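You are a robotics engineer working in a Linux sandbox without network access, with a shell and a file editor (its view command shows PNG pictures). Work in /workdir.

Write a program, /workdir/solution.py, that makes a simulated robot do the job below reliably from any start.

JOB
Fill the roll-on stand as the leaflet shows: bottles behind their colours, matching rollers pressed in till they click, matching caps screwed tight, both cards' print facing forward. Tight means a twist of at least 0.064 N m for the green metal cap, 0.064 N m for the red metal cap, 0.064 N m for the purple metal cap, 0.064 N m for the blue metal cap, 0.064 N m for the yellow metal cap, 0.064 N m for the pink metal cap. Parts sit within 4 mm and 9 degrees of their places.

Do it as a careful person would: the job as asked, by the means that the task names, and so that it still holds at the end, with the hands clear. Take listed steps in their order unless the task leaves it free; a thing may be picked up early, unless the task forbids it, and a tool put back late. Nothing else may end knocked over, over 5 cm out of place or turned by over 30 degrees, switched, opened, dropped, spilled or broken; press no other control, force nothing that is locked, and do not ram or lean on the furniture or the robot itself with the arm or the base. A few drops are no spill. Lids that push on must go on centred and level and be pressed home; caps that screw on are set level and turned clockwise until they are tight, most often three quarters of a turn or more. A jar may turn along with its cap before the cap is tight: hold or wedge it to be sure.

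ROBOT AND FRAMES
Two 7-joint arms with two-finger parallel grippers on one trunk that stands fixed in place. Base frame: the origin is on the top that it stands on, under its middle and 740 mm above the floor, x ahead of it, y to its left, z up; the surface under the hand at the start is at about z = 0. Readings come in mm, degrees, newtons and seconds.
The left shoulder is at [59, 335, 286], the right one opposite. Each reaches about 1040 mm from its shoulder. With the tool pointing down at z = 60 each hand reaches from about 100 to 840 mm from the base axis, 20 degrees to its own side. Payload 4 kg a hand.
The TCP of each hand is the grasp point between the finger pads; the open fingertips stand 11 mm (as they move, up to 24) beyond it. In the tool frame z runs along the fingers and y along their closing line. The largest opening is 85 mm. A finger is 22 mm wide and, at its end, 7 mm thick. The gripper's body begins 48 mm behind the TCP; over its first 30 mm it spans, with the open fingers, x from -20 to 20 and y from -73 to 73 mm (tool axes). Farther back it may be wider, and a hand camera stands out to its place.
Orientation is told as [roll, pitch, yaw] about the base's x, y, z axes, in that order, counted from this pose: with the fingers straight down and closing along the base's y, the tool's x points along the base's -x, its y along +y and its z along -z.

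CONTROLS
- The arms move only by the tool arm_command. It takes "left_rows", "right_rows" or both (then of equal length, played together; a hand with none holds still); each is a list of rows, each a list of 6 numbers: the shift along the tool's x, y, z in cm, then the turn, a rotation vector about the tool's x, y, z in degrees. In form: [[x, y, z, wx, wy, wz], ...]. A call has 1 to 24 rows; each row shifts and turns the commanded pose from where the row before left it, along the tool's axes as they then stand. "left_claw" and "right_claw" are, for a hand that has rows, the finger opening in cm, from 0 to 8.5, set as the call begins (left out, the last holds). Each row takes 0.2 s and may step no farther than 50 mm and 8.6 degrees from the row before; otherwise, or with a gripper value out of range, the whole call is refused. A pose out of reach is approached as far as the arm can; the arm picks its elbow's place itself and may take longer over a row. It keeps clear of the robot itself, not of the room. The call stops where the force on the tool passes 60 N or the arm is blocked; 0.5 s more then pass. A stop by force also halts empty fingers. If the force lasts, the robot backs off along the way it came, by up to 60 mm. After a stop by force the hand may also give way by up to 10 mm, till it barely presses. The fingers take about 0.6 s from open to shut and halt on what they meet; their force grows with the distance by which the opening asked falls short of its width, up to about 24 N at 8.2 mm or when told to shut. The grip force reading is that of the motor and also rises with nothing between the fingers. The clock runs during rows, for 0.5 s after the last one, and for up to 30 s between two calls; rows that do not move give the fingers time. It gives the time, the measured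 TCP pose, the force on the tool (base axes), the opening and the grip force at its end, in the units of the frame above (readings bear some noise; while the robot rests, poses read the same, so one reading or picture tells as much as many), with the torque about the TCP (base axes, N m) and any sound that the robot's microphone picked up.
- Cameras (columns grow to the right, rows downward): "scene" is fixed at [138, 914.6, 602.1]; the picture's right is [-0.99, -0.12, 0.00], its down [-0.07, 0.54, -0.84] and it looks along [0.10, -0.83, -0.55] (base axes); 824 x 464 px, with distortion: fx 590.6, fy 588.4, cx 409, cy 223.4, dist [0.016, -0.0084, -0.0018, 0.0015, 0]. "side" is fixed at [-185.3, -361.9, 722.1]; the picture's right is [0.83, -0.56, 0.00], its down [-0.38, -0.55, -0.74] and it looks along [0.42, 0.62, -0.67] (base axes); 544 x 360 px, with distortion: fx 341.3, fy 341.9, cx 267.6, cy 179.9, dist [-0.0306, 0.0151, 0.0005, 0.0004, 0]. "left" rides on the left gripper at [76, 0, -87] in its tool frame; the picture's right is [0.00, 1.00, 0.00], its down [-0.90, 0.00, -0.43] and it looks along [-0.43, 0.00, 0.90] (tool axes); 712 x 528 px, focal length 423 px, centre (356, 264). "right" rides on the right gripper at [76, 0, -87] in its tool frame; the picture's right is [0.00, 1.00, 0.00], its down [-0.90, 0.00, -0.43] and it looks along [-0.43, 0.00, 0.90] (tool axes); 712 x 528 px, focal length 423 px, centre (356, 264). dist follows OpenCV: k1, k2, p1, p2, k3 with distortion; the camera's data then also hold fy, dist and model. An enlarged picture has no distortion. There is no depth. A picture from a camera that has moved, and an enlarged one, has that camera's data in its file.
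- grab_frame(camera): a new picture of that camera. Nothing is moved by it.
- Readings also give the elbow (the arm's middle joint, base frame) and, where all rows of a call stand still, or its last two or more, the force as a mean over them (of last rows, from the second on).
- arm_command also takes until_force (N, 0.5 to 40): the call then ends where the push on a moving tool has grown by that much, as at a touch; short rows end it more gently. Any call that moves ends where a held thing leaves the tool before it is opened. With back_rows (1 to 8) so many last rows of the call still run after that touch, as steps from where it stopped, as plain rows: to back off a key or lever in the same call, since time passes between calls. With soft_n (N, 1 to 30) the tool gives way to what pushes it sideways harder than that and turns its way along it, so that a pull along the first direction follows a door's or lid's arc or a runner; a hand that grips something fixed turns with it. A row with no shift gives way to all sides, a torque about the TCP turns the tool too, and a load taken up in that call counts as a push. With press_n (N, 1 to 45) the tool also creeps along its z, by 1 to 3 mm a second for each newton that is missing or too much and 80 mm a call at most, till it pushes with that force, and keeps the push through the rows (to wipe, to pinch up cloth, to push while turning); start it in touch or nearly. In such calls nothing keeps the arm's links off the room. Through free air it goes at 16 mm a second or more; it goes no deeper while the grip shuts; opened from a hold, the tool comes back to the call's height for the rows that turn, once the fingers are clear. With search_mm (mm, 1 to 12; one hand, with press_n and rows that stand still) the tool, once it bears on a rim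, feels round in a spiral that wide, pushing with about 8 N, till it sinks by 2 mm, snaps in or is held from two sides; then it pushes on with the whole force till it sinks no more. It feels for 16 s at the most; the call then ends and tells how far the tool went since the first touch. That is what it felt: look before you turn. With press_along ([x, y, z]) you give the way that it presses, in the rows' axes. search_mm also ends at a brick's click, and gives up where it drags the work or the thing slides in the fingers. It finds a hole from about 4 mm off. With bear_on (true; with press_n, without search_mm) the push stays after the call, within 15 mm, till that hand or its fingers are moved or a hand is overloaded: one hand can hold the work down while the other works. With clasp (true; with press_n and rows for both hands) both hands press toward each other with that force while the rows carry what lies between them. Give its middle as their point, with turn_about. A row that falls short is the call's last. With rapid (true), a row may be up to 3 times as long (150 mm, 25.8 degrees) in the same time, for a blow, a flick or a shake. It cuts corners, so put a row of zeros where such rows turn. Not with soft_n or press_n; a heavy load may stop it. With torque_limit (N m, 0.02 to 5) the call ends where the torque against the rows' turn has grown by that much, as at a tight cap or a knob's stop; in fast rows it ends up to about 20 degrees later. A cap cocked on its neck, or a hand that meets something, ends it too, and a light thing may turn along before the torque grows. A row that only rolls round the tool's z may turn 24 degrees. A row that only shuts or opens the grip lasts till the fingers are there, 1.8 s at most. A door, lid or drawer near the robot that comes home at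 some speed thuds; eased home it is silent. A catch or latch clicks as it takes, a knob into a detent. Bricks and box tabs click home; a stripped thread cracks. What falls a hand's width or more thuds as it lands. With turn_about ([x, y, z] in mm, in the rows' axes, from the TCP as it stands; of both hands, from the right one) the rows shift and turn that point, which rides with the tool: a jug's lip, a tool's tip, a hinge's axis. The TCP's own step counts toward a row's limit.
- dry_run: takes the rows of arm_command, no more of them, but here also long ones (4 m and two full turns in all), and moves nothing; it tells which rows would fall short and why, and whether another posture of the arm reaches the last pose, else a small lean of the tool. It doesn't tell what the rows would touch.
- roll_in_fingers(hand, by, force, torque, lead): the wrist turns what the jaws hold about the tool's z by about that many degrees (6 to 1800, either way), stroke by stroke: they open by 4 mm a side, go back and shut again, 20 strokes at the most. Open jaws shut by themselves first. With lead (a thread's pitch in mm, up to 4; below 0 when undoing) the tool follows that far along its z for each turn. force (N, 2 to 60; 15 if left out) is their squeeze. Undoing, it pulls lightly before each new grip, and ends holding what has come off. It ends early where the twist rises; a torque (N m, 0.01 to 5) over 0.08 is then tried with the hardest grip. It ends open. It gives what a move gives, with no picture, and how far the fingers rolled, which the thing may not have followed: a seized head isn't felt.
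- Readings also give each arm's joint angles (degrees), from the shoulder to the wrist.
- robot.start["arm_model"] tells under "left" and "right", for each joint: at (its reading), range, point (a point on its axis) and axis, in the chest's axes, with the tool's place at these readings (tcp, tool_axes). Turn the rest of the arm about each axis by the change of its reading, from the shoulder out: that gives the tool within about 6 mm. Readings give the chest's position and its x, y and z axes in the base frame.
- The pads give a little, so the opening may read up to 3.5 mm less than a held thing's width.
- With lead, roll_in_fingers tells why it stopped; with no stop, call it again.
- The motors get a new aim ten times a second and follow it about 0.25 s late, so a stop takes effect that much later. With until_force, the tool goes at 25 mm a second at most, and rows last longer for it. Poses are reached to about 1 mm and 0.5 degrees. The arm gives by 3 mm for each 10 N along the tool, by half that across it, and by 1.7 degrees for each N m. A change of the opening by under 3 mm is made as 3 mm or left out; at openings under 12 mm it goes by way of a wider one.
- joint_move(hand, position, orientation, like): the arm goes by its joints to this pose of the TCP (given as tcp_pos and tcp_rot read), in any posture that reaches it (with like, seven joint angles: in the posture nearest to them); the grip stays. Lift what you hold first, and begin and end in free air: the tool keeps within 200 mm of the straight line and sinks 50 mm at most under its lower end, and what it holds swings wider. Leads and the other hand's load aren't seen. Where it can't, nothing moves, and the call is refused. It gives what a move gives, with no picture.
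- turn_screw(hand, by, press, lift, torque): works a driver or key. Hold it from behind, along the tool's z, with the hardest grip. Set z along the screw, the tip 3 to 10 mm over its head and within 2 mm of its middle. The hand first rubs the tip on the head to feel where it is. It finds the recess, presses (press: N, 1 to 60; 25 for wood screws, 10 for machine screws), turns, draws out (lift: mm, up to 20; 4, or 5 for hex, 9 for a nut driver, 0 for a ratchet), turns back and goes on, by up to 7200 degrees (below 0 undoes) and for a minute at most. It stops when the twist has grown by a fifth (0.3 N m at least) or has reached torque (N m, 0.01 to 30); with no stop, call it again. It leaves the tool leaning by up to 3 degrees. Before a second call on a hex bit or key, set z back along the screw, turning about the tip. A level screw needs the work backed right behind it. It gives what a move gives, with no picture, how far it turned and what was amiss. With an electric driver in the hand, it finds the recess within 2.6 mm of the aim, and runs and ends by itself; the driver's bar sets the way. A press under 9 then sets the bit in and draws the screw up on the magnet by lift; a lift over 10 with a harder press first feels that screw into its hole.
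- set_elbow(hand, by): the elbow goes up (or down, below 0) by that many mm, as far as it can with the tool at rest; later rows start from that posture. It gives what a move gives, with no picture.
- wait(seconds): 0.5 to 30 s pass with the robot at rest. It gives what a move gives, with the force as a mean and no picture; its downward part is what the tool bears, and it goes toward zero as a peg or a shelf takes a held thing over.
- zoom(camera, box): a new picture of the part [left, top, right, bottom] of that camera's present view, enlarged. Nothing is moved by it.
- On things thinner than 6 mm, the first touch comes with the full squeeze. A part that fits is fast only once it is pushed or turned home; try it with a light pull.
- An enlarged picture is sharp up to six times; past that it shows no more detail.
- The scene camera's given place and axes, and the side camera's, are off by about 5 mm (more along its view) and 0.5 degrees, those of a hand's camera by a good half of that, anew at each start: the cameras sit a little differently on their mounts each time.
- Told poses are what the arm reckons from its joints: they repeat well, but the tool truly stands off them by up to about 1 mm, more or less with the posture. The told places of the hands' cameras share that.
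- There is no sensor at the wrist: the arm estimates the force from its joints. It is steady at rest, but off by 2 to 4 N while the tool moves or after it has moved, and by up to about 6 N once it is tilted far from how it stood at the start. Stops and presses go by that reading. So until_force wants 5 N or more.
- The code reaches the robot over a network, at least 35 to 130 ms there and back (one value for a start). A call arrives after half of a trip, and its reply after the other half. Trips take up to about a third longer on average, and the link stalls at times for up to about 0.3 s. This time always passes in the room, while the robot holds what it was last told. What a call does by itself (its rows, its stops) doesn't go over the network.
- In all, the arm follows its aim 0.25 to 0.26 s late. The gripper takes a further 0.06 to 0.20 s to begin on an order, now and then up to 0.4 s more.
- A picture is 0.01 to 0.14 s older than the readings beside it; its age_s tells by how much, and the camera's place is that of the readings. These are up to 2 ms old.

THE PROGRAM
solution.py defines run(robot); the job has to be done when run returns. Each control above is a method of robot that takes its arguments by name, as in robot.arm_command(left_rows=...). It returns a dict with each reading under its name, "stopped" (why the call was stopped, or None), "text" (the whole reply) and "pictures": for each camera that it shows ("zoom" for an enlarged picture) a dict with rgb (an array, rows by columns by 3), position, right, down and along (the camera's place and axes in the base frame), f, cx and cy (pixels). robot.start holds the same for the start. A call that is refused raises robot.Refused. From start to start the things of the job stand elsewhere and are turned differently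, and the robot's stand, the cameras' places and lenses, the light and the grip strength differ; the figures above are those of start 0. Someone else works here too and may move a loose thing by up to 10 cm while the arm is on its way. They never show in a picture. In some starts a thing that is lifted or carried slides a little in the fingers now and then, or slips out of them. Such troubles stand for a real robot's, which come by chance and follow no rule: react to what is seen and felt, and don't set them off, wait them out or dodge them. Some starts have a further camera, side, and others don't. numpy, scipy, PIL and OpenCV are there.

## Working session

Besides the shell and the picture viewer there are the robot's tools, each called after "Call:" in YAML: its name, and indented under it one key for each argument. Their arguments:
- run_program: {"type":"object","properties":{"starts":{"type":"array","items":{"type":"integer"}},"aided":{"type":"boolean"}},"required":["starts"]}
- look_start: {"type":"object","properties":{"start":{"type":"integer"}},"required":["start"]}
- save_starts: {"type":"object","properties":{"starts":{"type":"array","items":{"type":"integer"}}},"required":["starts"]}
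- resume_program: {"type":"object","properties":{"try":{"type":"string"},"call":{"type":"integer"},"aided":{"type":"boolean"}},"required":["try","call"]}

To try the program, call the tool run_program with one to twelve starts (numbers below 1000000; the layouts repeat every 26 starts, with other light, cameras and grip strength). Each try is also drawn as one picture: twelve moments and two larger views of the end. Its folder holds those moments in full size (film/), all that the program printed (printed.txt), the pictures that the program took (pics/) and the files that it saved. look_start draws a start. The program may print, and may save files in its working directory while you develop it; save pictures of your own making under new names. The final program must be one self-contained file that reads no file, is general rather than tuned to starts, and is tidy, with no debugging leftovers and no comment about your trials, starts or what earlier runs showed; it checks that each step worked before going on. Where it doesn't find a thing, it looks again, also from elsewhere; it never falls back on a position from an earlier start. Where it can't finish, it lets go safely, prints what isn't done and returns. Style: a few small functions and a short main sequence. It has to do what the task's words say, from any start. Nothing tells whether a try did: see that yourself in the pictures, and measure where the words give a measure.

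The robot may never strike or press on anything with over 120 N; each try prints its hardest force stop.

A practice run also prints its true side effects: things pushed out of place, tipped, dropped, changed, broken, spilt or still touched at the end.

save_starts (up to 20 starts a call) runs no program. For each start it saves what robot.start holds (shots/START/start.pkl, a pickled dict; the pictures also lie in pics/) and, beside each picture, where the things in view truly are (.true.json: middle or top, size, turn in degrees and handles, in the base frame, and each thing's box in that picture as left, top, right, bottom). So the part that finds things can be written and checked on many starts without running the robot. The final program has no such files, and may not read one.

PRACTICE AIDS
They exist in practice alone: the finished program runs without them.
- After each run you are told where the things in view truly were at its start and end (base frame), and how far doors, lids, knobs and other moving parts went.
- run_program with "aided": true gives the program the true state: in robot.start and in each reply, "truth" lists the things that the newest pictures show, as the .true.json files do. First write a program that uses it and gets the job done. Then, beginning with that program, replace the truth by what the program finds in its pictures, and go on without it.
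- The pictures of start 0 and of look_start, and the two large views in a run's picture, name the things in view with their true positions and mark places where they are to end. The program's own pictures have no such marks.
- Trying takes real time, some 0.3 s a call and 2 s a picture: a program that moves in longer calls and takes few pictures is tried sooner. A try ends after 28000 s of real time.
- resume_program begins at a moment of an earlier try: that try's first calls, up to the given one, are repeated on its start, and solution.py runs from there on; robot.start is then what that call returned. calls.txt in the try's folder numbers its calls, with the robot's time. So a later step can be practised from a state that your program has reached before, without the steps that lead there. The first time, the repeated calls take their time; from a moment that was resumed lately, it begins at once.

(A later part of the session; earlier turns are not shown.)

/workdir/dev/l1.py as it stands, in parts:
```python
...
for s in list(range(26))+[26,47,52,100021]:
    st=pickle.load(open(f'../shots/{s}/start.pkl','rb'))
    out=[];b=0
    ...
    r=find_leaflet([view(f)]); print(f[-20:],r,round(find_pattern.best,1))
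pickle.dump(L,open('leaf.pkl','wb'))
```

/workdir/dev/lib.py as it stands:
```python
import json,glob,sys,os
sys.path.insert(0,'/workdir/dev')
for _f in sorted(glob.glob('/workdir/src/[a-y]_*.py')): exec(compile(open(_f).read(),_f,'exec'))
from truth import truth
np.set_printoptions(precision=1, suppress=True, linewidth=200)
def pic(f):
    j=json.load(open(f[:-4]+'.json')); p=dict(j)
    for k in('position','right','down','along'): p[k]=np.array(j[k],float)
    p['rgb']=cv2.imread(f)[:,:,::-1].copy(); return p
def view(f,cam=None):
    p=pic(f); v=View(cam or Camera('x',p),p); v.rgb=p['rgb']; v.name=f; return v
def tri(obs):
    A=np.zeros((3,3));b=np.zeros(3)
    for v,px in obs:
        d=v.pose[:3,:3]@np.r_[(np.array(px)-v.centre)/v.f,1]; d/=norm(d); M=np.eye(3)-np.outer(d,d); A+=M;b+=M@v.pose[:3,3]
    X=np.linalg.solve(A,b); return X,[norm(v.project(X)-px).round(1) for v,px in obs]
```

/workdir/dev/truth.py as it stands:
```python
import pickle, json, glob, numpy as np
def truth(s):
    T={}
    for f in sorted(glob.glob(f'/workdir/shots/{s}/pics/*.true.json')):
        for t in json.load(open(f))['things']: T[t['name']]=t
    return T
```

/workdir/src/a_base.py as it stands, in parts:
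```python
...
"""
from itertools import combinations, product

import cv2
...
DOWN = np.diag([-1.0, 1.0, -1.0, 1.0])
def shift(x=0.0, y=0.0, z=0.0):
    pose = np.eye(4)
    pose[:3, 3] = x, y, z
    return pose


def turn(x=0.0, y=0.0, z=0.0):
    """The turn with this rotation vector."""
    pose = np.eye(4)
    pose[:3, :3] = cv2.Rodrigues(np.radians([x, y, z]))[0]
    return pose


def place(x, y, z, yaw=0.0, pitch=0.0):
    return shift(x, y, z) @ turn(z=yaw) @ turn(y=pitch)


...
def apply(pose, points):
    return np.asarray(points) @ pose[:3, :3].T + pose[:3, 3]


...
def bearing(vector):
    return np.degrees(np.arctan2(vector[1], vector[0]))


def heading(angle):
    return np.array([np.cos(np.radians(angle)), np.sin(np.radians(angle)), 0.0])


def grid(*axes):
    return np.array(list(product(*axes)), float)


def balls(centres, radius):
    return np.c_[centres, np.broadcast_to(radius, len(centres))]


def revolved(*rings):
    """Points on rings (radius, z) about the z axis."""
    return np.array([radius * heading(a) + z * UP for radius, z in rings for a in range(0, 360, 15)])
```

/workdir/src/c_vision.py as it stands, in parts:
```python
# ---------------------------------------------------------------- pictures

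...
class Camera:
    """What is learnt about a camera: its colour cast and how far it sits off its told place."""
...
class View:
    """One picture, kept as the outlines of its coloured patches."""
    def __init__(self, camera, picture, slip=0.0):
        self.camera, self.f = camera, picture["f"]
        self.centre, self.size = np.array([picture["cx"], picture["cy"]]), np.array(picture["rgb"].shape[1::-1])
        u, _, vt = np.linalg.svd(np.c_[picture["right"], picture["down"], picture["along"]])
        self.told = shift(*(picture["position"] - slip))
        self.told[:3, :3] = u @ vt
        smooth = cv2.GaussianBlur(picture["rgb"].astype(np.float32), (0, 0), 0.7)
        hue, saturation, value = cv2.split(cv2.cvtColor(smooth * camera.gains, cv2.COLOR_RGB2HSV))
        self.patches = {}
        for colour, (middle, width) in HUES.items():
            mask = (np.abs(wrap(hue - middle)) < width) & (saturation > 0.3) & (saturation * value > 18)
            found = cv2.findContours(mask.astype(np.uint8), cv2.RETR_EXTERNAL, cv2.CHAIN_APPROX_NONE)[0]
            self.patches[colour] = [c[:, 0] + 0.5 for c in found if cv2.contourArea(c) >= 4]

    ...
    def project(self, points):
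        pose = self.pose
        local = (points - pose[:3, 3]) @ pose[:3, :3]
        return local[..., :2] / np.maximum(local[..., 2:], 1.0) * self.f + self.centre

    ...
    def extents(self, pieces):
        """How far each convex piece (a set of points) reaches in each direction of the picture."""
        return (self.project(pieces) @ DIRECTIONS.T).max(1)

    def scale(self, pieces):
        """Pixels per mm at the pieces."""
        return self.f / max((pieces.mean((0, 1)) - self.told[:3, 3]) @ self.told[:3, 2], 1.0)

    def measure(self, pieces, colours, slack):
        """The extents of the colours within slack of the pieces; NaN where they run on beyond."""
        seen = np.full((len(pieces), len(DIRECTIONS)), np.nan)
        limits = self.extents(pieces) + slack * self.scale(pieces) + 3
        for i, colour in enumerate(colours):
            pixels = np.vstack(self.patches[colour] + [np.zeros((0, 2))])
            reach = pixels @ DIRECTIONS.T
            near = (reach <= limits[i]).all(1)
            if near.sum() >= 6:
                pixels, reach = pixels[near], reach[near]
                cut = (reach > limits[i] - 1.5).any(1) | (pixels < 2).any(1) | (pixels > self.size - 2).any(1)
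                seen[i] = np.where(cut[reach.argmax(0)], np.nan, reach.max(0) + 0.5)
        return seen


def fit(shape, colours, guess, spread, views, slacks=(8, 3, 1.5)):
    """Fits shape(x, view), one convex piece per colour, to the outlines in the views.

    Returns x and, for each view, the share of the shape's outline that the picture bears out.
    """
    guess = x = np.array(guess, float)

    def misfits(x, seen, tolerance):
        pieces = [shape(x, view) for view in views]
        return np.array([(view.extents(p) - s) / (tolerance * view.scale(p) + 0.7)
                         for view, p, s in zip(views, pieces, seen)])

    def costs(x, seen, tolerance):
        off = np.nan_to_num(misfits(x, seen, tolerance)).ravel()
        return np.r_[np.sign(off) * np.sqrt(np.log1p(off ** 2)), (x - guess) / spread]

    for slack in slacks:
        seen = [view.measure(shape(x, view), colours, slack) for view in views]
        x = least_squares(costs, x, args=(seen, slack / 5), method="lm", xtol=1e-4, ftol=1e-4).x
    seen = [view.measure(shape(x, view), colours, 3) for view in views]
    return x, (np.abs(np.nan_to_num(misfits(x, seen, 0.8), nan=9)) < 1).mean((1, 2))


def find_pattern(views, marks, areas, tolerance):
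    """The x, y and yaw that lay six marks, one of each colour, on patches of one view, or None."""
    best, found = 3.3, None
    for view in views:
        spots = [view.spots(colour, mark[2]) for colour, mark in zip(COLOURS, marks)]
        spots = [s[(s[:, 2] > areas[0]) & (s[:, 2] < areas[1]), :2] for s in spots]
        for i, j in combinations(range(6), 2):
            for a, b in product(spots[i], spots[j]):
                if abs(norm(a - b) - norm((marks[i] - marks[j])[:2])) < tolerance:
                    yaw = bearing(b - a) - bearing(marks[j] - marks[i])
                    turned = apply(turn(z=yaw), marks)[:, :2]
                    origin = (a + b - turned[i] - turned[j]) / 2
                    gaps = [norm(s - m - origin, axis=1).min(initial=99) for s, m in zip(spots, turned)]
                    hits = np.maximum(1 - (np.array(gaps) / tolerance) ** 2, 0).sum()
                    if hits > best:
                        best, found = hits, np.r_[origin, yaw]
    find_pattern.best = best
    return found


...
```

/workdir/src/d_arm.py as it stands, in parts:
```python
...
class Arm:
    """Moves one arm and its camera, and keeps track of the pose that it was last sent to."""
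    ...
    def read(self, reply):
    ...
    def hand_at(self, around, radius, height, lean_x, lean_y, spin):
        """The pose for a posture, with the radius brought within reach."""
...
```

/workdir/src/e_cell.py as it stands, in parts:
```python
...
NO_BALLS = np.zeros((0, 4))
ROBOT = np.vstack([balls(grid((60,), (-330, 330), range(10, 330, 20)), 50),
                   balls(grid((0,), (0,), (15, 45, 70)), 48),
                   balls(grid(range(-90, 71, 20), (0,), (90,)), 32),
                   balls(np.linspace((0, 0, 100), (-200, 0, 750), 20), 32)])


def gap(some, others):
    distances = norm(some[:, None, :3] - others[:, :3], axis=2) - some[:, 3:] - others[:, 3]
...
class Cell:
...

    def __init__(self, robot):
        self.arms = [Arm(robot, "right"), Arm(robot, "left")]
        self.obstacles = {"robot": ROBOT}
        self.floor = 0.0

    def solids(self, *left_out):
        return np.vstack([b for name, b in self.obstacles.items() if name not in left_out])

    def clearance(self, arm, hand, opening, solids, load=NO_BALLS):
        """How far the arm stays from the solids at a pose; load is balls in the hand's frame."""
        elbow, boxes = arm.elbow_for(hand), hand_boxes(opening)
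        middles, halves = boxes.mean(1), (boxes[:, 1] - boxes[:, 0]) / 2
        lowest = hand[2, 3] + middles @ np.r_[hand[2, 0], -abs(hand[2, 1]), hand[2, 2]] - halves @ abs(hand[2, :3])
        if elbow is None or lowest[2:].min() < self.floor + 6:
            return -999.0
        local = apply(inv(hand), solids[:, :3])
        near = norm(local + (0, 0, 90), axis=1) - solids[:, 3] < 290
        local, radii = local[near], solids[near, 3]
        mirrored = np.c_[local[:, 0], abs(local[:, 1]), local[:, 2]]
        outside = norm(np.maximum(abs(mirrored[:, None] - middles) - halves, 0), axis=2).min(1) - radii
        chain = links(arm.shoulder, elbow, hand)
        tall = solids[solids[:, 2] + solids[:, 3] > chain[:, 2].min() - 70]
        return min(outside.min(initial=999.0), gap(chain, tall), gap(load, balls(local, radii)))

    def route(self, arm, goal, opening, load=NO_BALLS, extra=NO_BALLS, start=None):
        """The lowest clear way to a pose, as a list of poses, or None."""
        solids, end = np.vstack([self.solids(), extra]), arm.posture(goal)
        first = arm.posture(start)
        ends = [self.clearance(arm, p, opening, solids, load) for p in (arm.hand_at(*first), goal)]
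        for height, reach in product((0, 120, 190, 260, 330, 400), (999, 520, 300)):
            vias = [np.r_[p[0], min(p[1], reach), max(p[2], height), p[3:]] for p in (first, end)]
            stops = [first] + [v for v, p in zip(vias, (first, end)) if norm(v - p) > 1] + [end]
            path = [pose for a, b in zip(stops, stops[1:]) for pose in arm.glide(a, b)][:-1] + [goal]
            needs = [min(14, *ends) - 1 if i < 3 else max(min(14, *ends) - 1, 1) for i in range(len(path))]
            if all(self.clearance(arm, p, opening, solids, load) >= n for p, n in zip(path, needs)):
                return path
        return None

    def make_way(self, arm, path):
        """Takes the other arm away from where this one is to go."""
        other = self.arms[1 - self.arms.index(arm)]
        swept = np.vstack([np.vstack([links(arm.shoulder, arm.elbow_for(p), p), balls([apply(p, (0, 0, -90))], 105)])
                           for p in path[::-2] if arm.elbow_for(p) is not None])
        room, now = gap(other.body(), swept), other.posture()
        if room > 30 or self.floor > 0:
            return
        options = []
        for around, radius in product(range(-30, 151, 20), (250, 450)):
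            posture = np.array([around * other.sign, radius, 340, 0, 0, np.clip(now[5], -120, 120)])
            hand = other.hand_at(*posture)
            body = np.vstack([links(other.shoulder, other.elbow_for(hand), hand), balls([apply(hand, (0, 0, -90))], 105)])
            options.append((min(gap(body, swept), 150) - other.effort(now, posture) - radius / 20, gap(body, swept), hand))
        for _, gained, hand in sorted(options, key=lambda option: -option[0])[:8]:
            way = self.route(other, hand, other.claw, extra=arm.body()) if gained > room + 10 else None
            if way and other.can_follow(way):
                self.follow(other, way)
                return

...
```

```bash
cd /workdir/dev; cat > l2.py <<'E'
from lib import *
import pickle
L=pickle.load(open('leaf.pkl','rb'))
ims=[]
for s in range(26):
    st=pickle.load(open(f'../shots/{s}/start.pkl','rb'))
    F=place(*L[s][:2],0,L[s][2])
    u,w=np.meshgrid(np.arange(-800,800,4.),np.arange(400,-600,-4.))
    X=apply(F,np.stack([u,w,0*u],-1))
    im=np.zeros(u.shape+(3,),np.uint8)
    for n in ('side','scene'):
        if n not in st['pictures']: continue
        p=st['pictures'][n];v=View(Camera(n,p),p)
        px=v.project(X).astype(np.float32)-.5
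        i2=cv2.remap(p['rgb'][:,:,::-1].copy(),px[...,0],px[...,1],cv2.INTER_LINEAR); m=i2.any(-1); im[m]=i2[m]
    P=lambda x,y:(int((x+800)/4),int((400-y)/4))
    cv2.rectangle(im,P(-210,0),P(210,150),(0,0,255)); cv2.line(im,P(-800,0),P(800,0),(255,0,0)); cv2.line(im,P(-800,250),P(800,250),(255,0,0))
    for q in ((60,330),(60,-330),(0,0)): cv2.circle(im,P(*apply(inv(F),(*q,0))[:2]),12,(0,255,0))
    for t in truth(s).values(): cv2.circle(im,P(*apply(inv(F),t['centre'])[:2]),2,(0,255,255),-1)
    cv2.putText(im,str(s),(3,14),0,.5,(0,255,255),1); ims.append(im)
ims+=[ims[0]*0]*2
cv2.imwrite('v.png',np.vstack([np.hstack(ims[i:i+4]) for i in range(0,28,4)]))
E
python3 l2.py
```

```text
(no output)
```

View /workdir/dev/v.png

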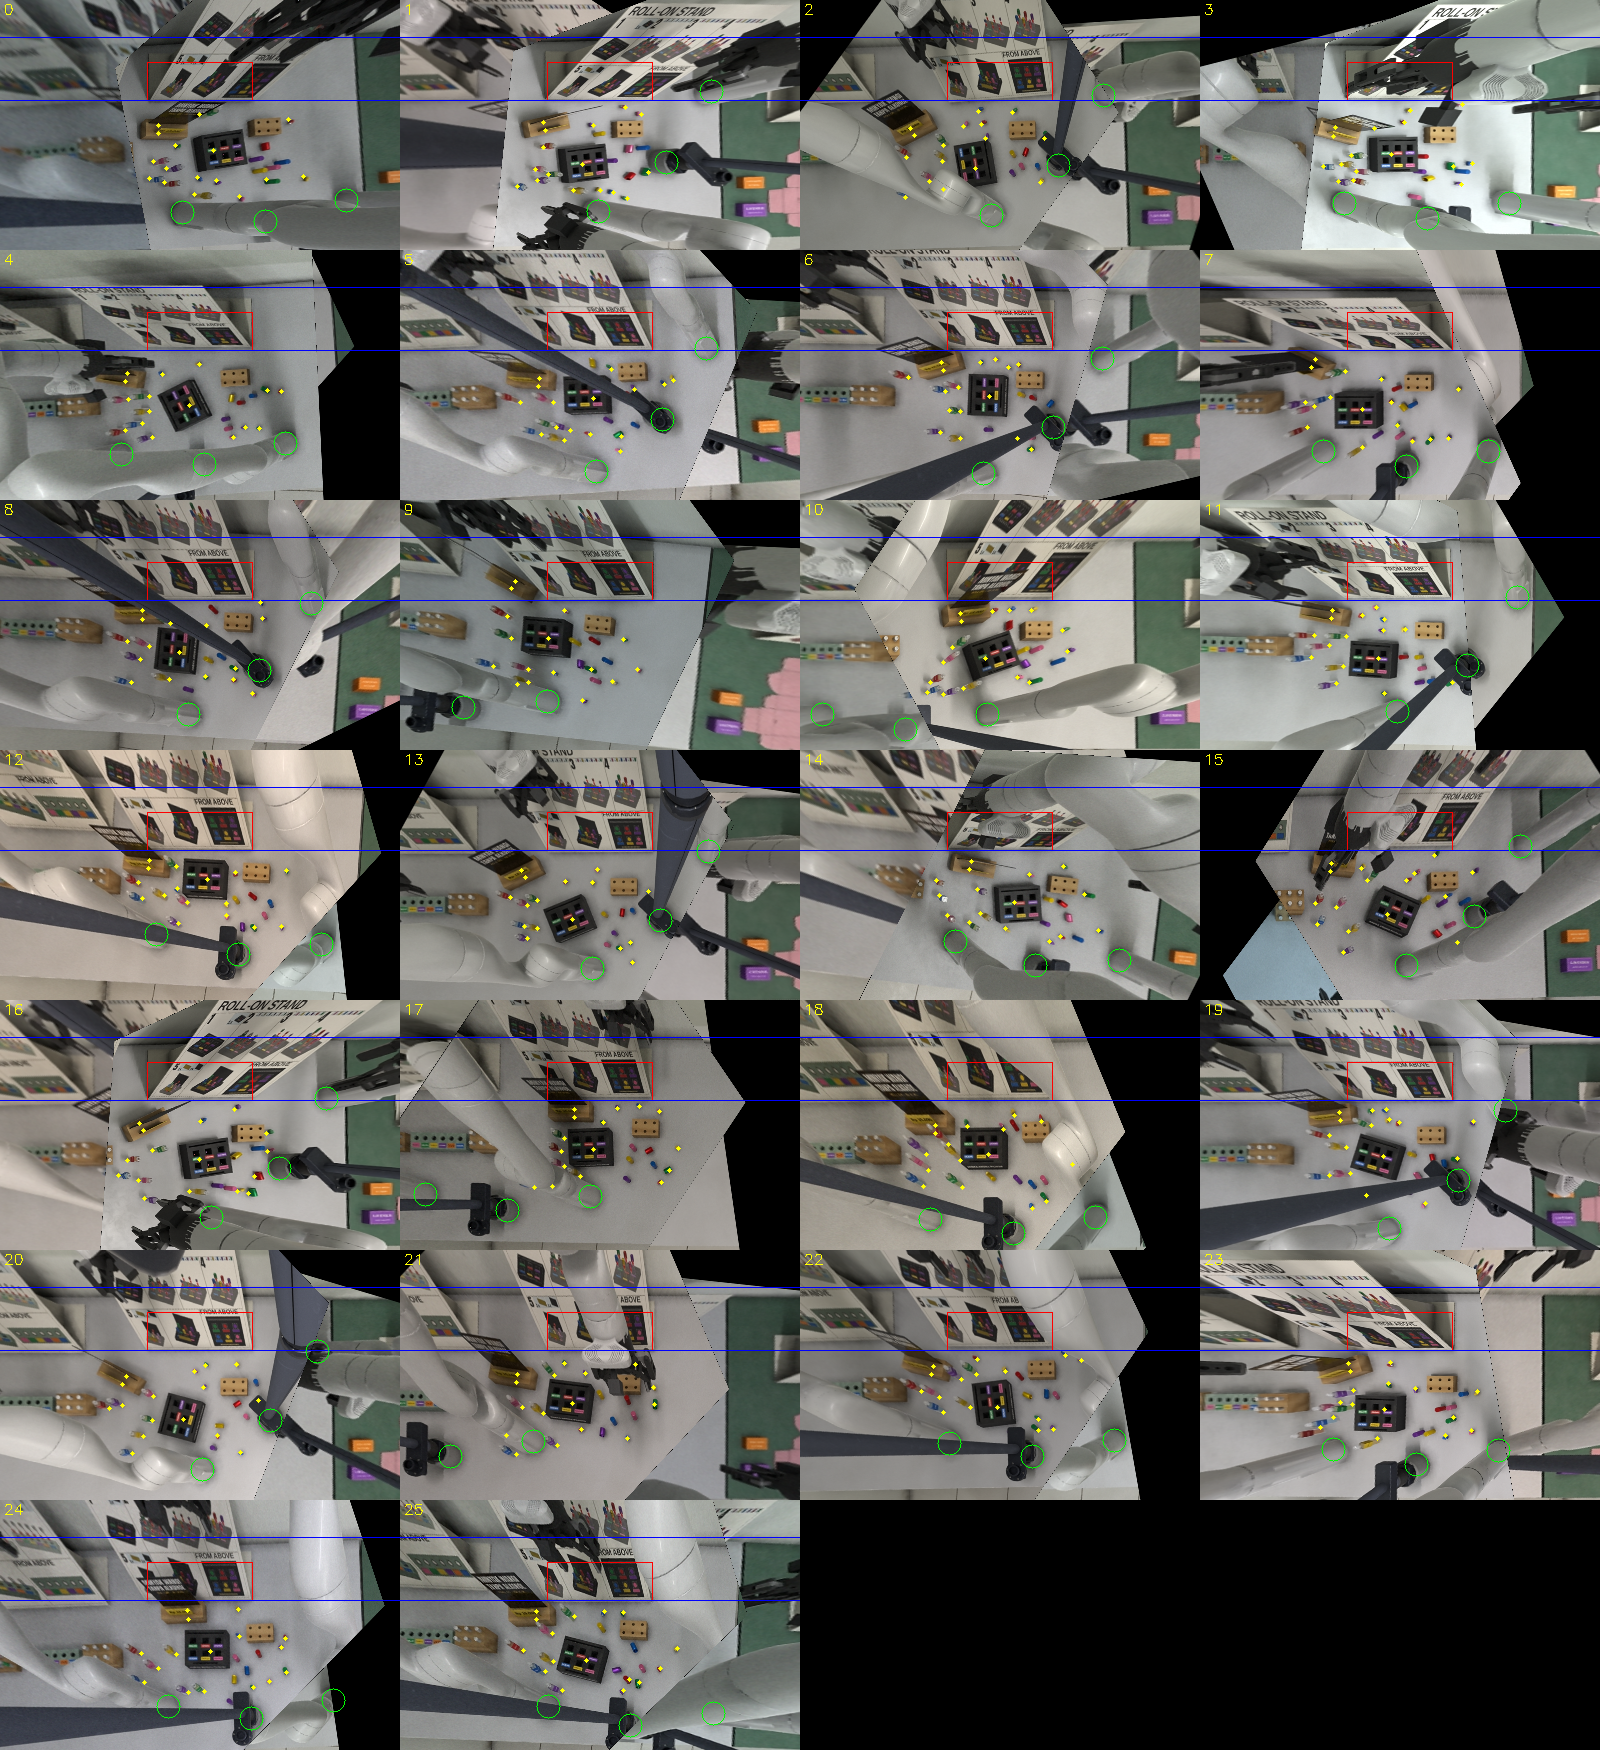

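```bash
cd /workdir; for d in runs/0*; do echo $d $(ls $d/pics | grep -c png) $(ls $d/pics | grep -c zoom.png); done; cat dev/c2.py | head -60; python3 -c "
import pickle
st=pickle.load(open('shots/0/start.pkl','rb'))
for j in st['arm_model']['right']['joints'] if 'joints' in st['arm_model']['right'] else [st['arm_model']['right']]: print(j)
"
```

```text
runs/003_start0 10 5
runs/004_start0 12 4
runs/005_start0 19 9
runs/007_start0 27 23
runs/008_start0 17 13
runs/009_start0 1 1
runs/010_start0 1 1
runs/011_start0 8 8
runs/012_start0 10 10
runs/013_start0 11 6
runs/014_start0 4 0
runs/015_start0 8 4
runs/016_start0 6 6
runs/017_start0 4 4
runs/018_start0 7 7
runs/019_start0 13 13
runs/020_start0 12 12
runs/021_start0 7 7
runs/022_start0 11 11
runs/023_start0 7 7
runs/024_start0 20 1
runs/025_start1 12 4
runs/025_start6 12 4
import sys,pickle; sys.path.insert(0,'dev')
from vis0 import *
np.set_printoptions(precision=2,suppress=True,linewidth=200)
D=pickle.load(open('runs/007_start0/cal.pkl','rb'))
GR=dict(green=(-1,1),red=(0,1),purple=(1,1),blue=(-1,0),yellow=(0,0),pink=(1,0))
def lab(c,st,g):
    i,j=GR[c]; q=np.array([[i*g[0]+a*g[2]/2,-43+j*g[1]+b*g[3]/2,32+st[3]] for a in(-1,1) for b in(-1,1)])
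    return Rot.from_euler('z',st[2],degrees=True).apply(q)+[st[0],st[1],0]
st0=[299,186,-85,0]; g0=[48,48,34,12]; obs=[]
for k,(h,p,P,R,q) in enumerate(D):
    B=blobs(p['rgb'],amin=300)
    for c in GR:
        u=proj(p,lab(c,st0,g0)); cand=[b for b in B if b['c']==c and not b['edge'] and np.linalg.norm(b['pts'].mean(0)-u.mean(0))<30]
        if cand:
            b=max(cand,key=lambda b:b['area']); s=(b['pts']@DIRS.T).max(0); e=s-(u@DIRS.T).max(0)
            if np.abs(e[:12]+e[12:]).max()<7: obs.append((k,c,s))
print(len(obs),np.bincount([o[0] for o in obs]))
def res(x,extra=None,ks=None):
    out=[]
    for k,c,s in obs:
        if ks is not None and k not in ks: continue
        h,p=D[k][:2]; cal=x[9:15] if h=='left' else x[15:21]
        if extra is not None: cal=cal+extra
        out.append((proj(p,lab(c,x[:4],x[4:8]),cal)@DIRS.T).max(0)+x[8]-s)
    return np.concatenate(out)
x0=np.r_[st0,g0,0,np.zeros(12)]
r=least_squares(res,x0,loss='soft_l1'); x=r.x; print(x[:4],x[4:9],x[9:15],x[15:],res(x).std())
for k in sorted({o[0] for o in obs}):
    e=least_squares(lambda t:res(x,np.r_[t,0,0,0],[k]),np.zeros(3),loss='soft_l1'); p=D[k][1]
    print(k,D[k][0],np.c_[p['right'],p['down'],p['along']]@e.x,e.fun.std().round(2),D[k][4], D[k][3].T@(p['position']-D[k][2]))
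print('----')
def cen(pts):
    m=cv2.moments(cv2.convexHull(pts.astype('f'))); return np.array([m['m10'],m['m01']])/m['m00']
ob=[]
for k,(h,p,P,R,q) in enumerate(D):
    B=blobs(p['rgb'],amin=300)
    for kk,c,s in obs:
        if kk==k:
            u=proj(p,lab(c,st0,g0)); b=max([b for b in B if b['c']==c and np.linalg.norm(b['pts'].mean(0)-u.mean(0))<30],key=lambda b:b['area']); ob.append((k,c,cen(b['pts'])))
def res2(x,extra=None,ks=None):
    out=[]
    for k,c,s in ob:
        if ks is not None and k not in ks: continue
        h,p=D[k][:2]; cal=x[6:13] if h=='left' else x[13:20]
        if extra is not None: cal=cal+extra
        p=dict(p,f=p['f']*(1+cal[6]/100))
        out.append(proj(p,lab(c,x[:4],[*x[4:6],34,12]).mean(0),cal)-s)
    return np.concatenate(out)
r=least_squares(res2,np.r_[st0,48,48,np.zeros(14)]); x=r.x; print(x[:6],x[6:13],x[13:],r.fun.std())
for k in sorted({o[0] for o in obs}):
    e=least_squares(lambda t:res2(x,np.r_[t,0,0,0,0],[k]),np.zeros(3)); p=D[k][1]
    print(k,D[k][0],np.c_[p['right'],p['down'],p['along']]@e.x,e.fun.std().round(2))
print('====')
N=len(D)
def res3(x,usef):
    out=[]
    for k,c,s in ob:
        h,p=D[k][:2]; cal=x[6:13] if h=='left' else x[13:20]
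        e=x[20+6*k:26+6*k]
        p=dict(p,f=p['f']*(1+usef*cal[6]/100),position=p['position']+e[:3])
{'at': [48.61, 22.48, 0.64, 70.66, -0.21, 86.8, 131.84], 'range': [[-175.0, 175.0], [-126.0, 126.0], [-175.0, 175.0], [2.0, 145.0], [-175.0, 175.0], [-117.0, 117.0], [-175.0, 175.0]], 'point': [[60.0, -330.0, -128.3], [64.0, -333.6, 0.0], [122.0, -277.4, 194.4], [170.4, -212.8, 388.8], [304.9, -53.9, 377.4], [375.6, 24.9, 371.6], [375.6, 25.0, 204.1]], 'axis': [[0.0, 0.0, 1.0], [-0.7502, 0.6612, 0.0], [-0.2528, -0.2868, -0.924], [-0.7434, 0.6689, -0.0043], [-0.668, -0.7421, 0.0547], [-0.7433, 0.669, -0.0006], [-0.0013, -0.0004, 1.0]], 'slides': [False, False, False, False, False, False, False], 'tcp': [375.8, 25.1, 62.1], 'tool_axes': [[-1.0, 0.0027, -0.0013], [0.0027, 1.0, 0.0004], [0.0013, 0.0004, -1.0]]}
```

```bash
cd /workdir; python3 - <<'E'
s=open('src/a_base.py').read()
s=s.replace("from itertools import combinations, product\n","from collections import namedtuple\nfrom itertools import combinations, product\n")
s=s.replace('''def revolved(''','''def box(width, depth, low, high):
    return grid((-width / 2, width / 2), (-depth / 2, depth / 2), (low, high))


def revolved(''')
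open('src/a_base.py','w').write(s)
E
cat > src/b_things.py <<'E'
# ---------------------------------------------------------------- the things of the job

HUES = {"green": (141, 22), "red": (0, 10), "purple": (274, 22), "blue": (218, 20),
        "yellow": (49, 8), "pink": (335, 12), "wood": (30, 10)}
COLOURS = ("green", "red", "purple", "blue", "yellow", "pink")

# pieces: convex sets of points that show in colour; solid: balls that cover the thing;
# rests: the height and pitch at which it can rest; turns: those about z that leave it the same;
# grips: hand poses in its frame; width: the opening that holds it; depth: how far it goes in.
Kind = namedtuple("Kind", "name pieces solid rests turns grips width depth", defaults=[(), (0,), (), 0, 0])


def pieces(*sets):
    return np.array([np.resize(points, (max(map(len, sets)), 3)) for points in sets])


def slab(width, depth, heights, radius):
    """Balls that fill a rectangle at each of the heights."""
    sides = [np.linspace(-1, 1, int(s / radius / 1.3) + 1) * max(s / 2 - 0.7 * radius, 0) for s in (width, depth)]
    return balls(grid(*sides, heights), radius)


def round_grips(radius, bite, middle, leans):
    """Grips from above and, for a part that lies, such that the fingers just clear the table."""
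    grips = []
    for lean in leans:
        rise = max(1.2 + 11 * abs(heading(lean)[0]) - radius, -6) if abs(lean) > 30 else 0
        along = bite - rise * np.tan(np.radians(abs(lean))) if abs(lean) < 60 else middle
        grips.append(place(np.sign(lean) * rise, 0, along, 0, lean) @ DOWN)
    return grips


def card_grips(bite):
    return [place(0, 0, bite, yaw, lean) @ DOWN for yaw in (0, 180) for lean in (0, 20, -20, 35, -35)]


ANY_TURN = range(0, 360, 15)
ASLANT, ACROSS = (-35, -45, -55), (-70, -90, -110, 70, 90, 110)
BOTTLE = Kind("bottle", pieces(box(20, 20, -5.5, 16.5)),
              balls(grid((0,), (0,), (-22, -9, 3, 14, 26)), (14, 14, 14, 14, 8)), ((33.5, 0), (10, 90)),
              (0, 90, 180, 270), round_grips(10, 4.5, 0, (0, 20, -20, 35) + ASLANT + ACROSS), 20, 24)
ROLLER = Kind("roller", pieces(revolved((3.5, -10), (4.4, -9), (6.1, -3), (6.1, 7.5))),
              balls(grid((0,), (0,), (-4, 4)), 7), ((6.1, 90),),
              ANY_TURN, round_grips(6.1, -1, 2, ASLANT + ACROSS), 12.4, 5)
CAP = Kind("cap", pieces(revolved((9.5, -15), (9.5, 15))),
           balls(grid((0,), (0,), (-9, -3, 3, 9)), 10.5), ((15, 0), (9.5, 90)),
           ANY_TURN, round_grips(9.5, -3, 0, (0, 20, -20, 35, 135) + ASLANT + ACROSS), 18.7, 20)
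HEADER = Kind("card", (), slab(140, 2, range(-68, 70, 8), 7), grips=card_grips(59), width=2, depth=24)
PRICE = Kind("card", pieces(box(90, 2, -27, 27)), slab(90, 2, range(-20, 21, 8), 7),
             grips=card_grips(15), width=2, depth=24)
RACK = Kind("rack", pieces(box(100, 64, 0, 18)), slab(100, 64, (8,), 12), ((0, 0),))

# The holder's and the stand's frames lie on the table under their middles, y toward their backs.
HOLDER = Kind("holder", pieces(box(155, 55, 0, 26), box(90, 2, 26, 59) - (0, 17, 0)), slab(155, 55, (14,), 14), ((0, 0),))
STAND_TOP = 32.0
POCKETS = dict(zip(COLOURS, grid((26, -22), (-48, 0, 48))[:, ::-1]))
LABELS = np.array([grid((x - 17, x + 17), (y - 27, y - 15), (STAND_TOP,)) for x, y in POCKETS.values()])
STAND = Kind("stand", LABELS, slab(160, 136, (10, 22), 11))

# The leaflet's frame lies on the table under the middle of its lower edge, y toward the wall. Its
# solid takes in the wall and what the neighbours keep on either side of the workplace.
SHEET = turn(x=60)
PANEL = apply(SHEET, [np.vstack([box(26, 9, 0, 0), revolved((7, 0)) + (0, 15, 0)]) + (x, y, 0)
                      for y in (74, 37.5) for x in (88, 124.5, 161)])
LEAFLET = Kind("leaflet", PANEL, np.vstack([
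    balls(apply(SHEET, grid(range(-198, 199, 22), range(20, 300, 21), (-12,))), 19),
    balls(apply(SHEET, grid([*range(-900, -409, 49), *range(660, 900, 49)], range(0, 300, 48), (-20,))), 42),
    balls(grid(range(-800, -439, 40), (-235, -205, -175), (40,)), 42), balls([(0, 100225, 300)], 100000)]))
WORKPLACE = np.array([(-420, -560), (520, 120)])


class Thing:
    """A thing and where it is: by itself, or on the thing that it stands in."""

    def __init__(self, kind, *colours, name=None, base=None, local=None, seat=None):
        self.kind, self.colours, self.name = kind, colours, name or f"{colours[0]} {kind.name}"
        self.base, self.local, self.seat = base, local, seat

    @property
    def pose(self):
        if self.base is None:
            return self.local
        return None if self.base.pose is None else self.base.pose @ self.local

    def put(self, pose, base=None):
        self.base, self.local = base, pose if base is None else inv(base.pose) @ pose

    def points(self):
        return apply(self.pose, self.kind.pieces)

    def solid(self, pose=None):
        return balls(apply(self.pose if pose is None else pose, self.kind.solid[:, :3]), self.kind.solid[:, 3])


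E
python3 - <<'E'
s=open('/workdir/src/c_vision.py').read()
i=s.index('def find_pattern')
s=s[:i]+'''def refit(shape, colours, pose, views, spread=(4, 4, 0.2, 10), slacks=(8, 3, 1.5)):
    """The pose, shifted and turned about the vertical, that fits the views, and their shares."""
    def moved(x):
        return shift(*(pose[:3, 3] + x[:3])) @ turn(z=x[3]) @ shift(*-pose[:3, 3]) @ pose

    x, shares = fit(lambda x, _: apply(moved(x), shape), colours, np.zeros(4), spread, views, slacks)
    return moved(x), shares


def find_pattern(shape, views):
    """The pose that lays six pieces, one of each colour, on the patches of the views, or None."""
    marks, best, found = shape.mean(1), 3.3, None
    for view in views:
        spots = [view.spots(colour, mark[2]) for colour, mark in zip(COLOURS, marks)]
        spots = [s[(s[:, 2] > 90) & (s[:, 2] < 1300), :2] for s in spots]
        for i, j in combinations(range(6), 2):
            for a, b in product(spots[i], spots[j]):
                if abs(norm(a - b) - norm((marks[i] - marks[j])[:2])) < 6:
                    yaw = bearing(b - a) - bearing(marks[j] - marks[i])
                    turned = apply(turn(z=yaw), marks)[:, :2]
                    origin = (a + b - turned[i] - turned[j]) / 2
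                    gaps = np.array([norm(s - m - origin, axis=1).min(initial=99) for s, m in zip(spots, turned)])
                    hits = np.maximum(1 - (gaps / 6) ** 2, 0).sum()
                    if hits > best:
                        best, found = hits, (place(*origin, 0, yaw), [view])
    return found and refit(shape, COLOURS, *found)[0]


def sightings(thing, views, allowed):
    """Poses at which two or more views show the thing, each with how well they bear it out."""
    shape = thing.kind.pieces
    size = norm(np.ptp(shape[0], axis=0))
    for height, pitch in thing.kind.rests:
        middle = shift(*-(shape[0].min(0) + shape[0].max(0)) / 2)
        level = height - (turn(y=pitch) @ middle)[2, 3]
        spots = [view.spots(thing.colours[0], level) for view in views]
        spots = [s[(s[:, 2] > size ** 2 / 14) & (s[:, 2] < size ** 2), :2] for s in spots]
        tried, reach = [], 4 + size / 10
        for spot in np.vstack(spots):
            near = [(view, s[norm(s - spot, axis=1).argmin()]) for view, s in zip(views, spots)
                    if norm(s - spot, axis=1).min(initial=99) < reach]
            if len(near) > 1 and allowed(spot) and all(norm(spot - other) > reach for other in tried):
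                tried.append(spot)
                seen_by, centre = [view for view, _ in near], np.median([s for _, s in near], 0)
                poses = [place(*centre, level, yaw, pitch) @ middle for yaw in range(0, 360, 15)]
                pose = max(poses, key=lambda p: sum(view.share(apply(p, shape), thing.colours, 2) for view in seen_by))
                pose, shares = refit(shape, thing.colours, pose, seen_by, slacks=(5, 2))
                yield np.sort(shares)[-2:].mean() + 0.05 * (shares > 0.5).sum(), pose


'''
s=s.replace('''            return seen


def fit(''','XXX')
s=s.replace('''        return seen


def fit(''','''        return seen

    def share(self, pieces, colours, tolerance=0.8):
        """How much of the pieces' outline the picture bears out."""
        off = self.extents(pieces) - self.measure(pieces, colours, tolerance + 2)
        return np.mean(abs(np.nan_to_num(off, nan=1e9)) < tolerance * self.scale(pieces) + 0.7)


def fit(''')
s=s.replace('''    seen = [view.measure(shape(x, view), colours, 3) for view in views]
    return x, (np.abs(np.nan_to_num(misfits(x, seen, 0.8), nan=9)) < 1).mean((1, 2))
''','''    return x, np.array([view.share(shape(x, view), colours) for view in views])
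''')
s=s.replace('''    def misfits(x, seen, tolerance):
        pieces = [shape(x, view) for view in views]
        return np.array([(view.extents(p) - s) / (tolerance * view.scale(p) + 0.7)
                         for view, p, s in zip(views, pieces, seen)])

    def costs(x, seen, tolerance):
        off = np.nan_to_num(misfits(x, seen, tolerance)).ravel()
''','''    def costs(x, seen, tolerance):
        shapes = [shape(x, view) for view in views]
        off = np.nan_to_num([(view.extents(p) - s) / (tolerance * view.scale(p) + 0.7)
                             for view, p, s in zip(views, shapes, seen)]).ravel()
''')
s=s.replace('''        self.patches = {}
''','''        self.patches, self.value = {}, np.clip(value, 0, 255).astype(np.uint8)
''')
s=s.replace("pieces)","shape)").replace("(self, pieces,","(self, shape,").replace("(pieces,","(shape,").replace("pieces.mean","shape.mean")
s=s.replace("at the shape).","at the shape.")
open('/workdir/src/c_vision.py','w').write(s)

s=open('/workdir/src/e_cell.py').read()
a=s.index('ROBOT =');b=s.index('def gap')
s=s[:a]+'''ROBOT = np.vstack([balls(grid((60,), (-330, 330), range(10, 330, 20)), 50),
                   balls([(0, 0, 10), (0, 0, 30), (0, 0, 55), (-80, 0, 98)], [50, 48, 42, 36]),
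                   balls(grid(range(-100, 61, 16), (-14, 14), (86,)), 21),
                   balls(np.linspace((0, 0, 100), (-160, 0, 750), 30), 26)])


'''+s[b:]
s=s.replace('''    def __init__(self, robot):
        self.arms = [Arm(robot, "right"), Arm(robot, "left")]
        self.obstacles = {"robot": ROBOT}
        self.floor = 0.0

    def solids(self, *left_out):
        return np.vstack([b for name, b in self.obstacles.items() if name not in left_out])
''','''    def __init__(self, robot, things):
        self.arms, self.things = [Arm(robot, "right"), Arm(robot, "left")], things
        self.floor = 0.0

    def solids(self, *left_out):
        return np.vstack([ROBOT] + [t.solid() for t in self.things if t.pose is not None and t not in left_out])
''')
s=s.replace("lowest[2:].min() < self.floor + 6:","(lowest < self.floor + np.array([0, 0, 5, 5, 5, 5])).any():")
s=s.replace('''        for height, reach in product((0, 120, 190, 260, 330, 400), (999, 520, 300)):
''','''        lowest = 0 if norm((goal - arm.hand_at(*first))[:2, 3]) < 40 else 120
        for height, reach in product((lowest, 155, 200, 260, 330, 400), (999, 520, 300)):
''')
s=s.replace("if room > 30 or self.floor > 0:","if room > 30 or self.floor > 300:")
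open('/workdir/src/e_cell.py','w').write(s)
E
sed -n 45,110p src/c_vision.py
```

```text
        """Where the rays through these pixels come down to a height."""
        pose = self.pose
        rays = np.c_[(pixels - self.centre) / self.f, np.ones(len(pixels))] @ pose[:3, :3].T
        return pose[:3, 3] + rays * ((height - pose[2, 3]) / np.minimum(rays[:, 2], -0.02))[:, None]

    def spots(self, colour, height):
        """Middle and area of each patch of a colour, taken to lie level at a height."""
        spots = []
        for patch in self.patches[colour]:
            hull = cv2.convexHull(self.lift(patch, height)[:, :2].astype(np.float32))
            m = cv2.moments(hull)
            if m["m00"] > 0:
                spots.append((m["m10"] / m["m00"], m["m01"] / m["m00"], m["m00"]))
        return np.reshape(spots, (-1, 3))

    def extents(self, shape):
        """How far each convex piece (a set of points) reaches in each direction of the picture."""
        return (self.project(shape) @ DIRECTIONS.T).max(1)

    def scale(self, shape):
        """Pixels per mm at the pieces."""
        return self.f / max((shape.mean((0, 1)) - self.told[:3, 3]) @ self.told[:3, 2], 1.0)

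    def measure(self, shape, colours, slack):
        """The extents of the colours within slack of the pieces; NaN where they run on beyond."""
        seen = np.full((len(shape), len(DIRECTIONS)), np.nan)
        limits = self.extents(shape) + slack * self.scale(shape) + 3
        for i, colour in enumerate(colours):
            pixels = np.vstack(self.patches[colour] + [np.zeros((0, 2))])
            reach = pixels @ DIRECTIONS.T
            near = (reach <= limits[i]).all(1)
            if near.sum() >= 6:
                pixels, reach = pixels[near], reach[near]
                cut = (reach > limits[i] - 1.5).any(1) | (pixels < 2).any(1) | (pixels > self.size - 2).any(1)
                seen[i] = np.where(cut[reach.argmax(0)], np.nan, reach.max(0) + 0.5)
        return seen

    def share(self, shape, colours, tolerance=0.8):
        """How much of the pieces' outline the picture bears out."""
        off = self.extents(shape) - self.measure(shape, colours, tolerance + 2)
        return np.mean(abs(np.nan_to_num(off, nan=1e9)) < tolerance * self.scale(shape) + 0.7)


def fit(shape, colours, guess, spread, views, slacks=(8, 3, 1.5)):
    """Fits shape(x, view), one convex piece per colour, to the outlines in the views.

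    Returns x and, for each view, the share of the shape's outline that the picture bears out.
    """
    guess = x = np.array(guess, float)

    def costs(x, seen, tolerance):
        shapes = [shape(x, view) for view in views]
        off = np.nan_to_num([(view.extents(p) - s) / (tolerance * view.scale(p) + 0.7)
                             for view, p, s in zip(views, shapes, seen)]).ravel()
        return np.r_[np.sign(off) * np.sqrt(np.log1p(off ** 2)), (x - guess) / spread]

    for slack in slacks:
        seen = [view.measure(shape(x, view), colours, slack) for view in views]
        x = least_squares(costs, x, args=(seen, slack / 5), method="lm", xtol=1e-4, ftol=1e-4).x
    return x, np.array([view.share(shape(x, view), colours) for view in views])


def refit(shape, colours, pose, views, spread=(4, 4, 0.2, 10), slacks=(8, 3, 1.5)):
    """The pose, shifted and turned about the vertical, that fits the views, and their shares."""
    def moved(x):
        return shift(*(pose[:3, 3] + x[:3])) @ turn(z=x[3]) @ shift(*-pose[:3, 3]) @ pose
```

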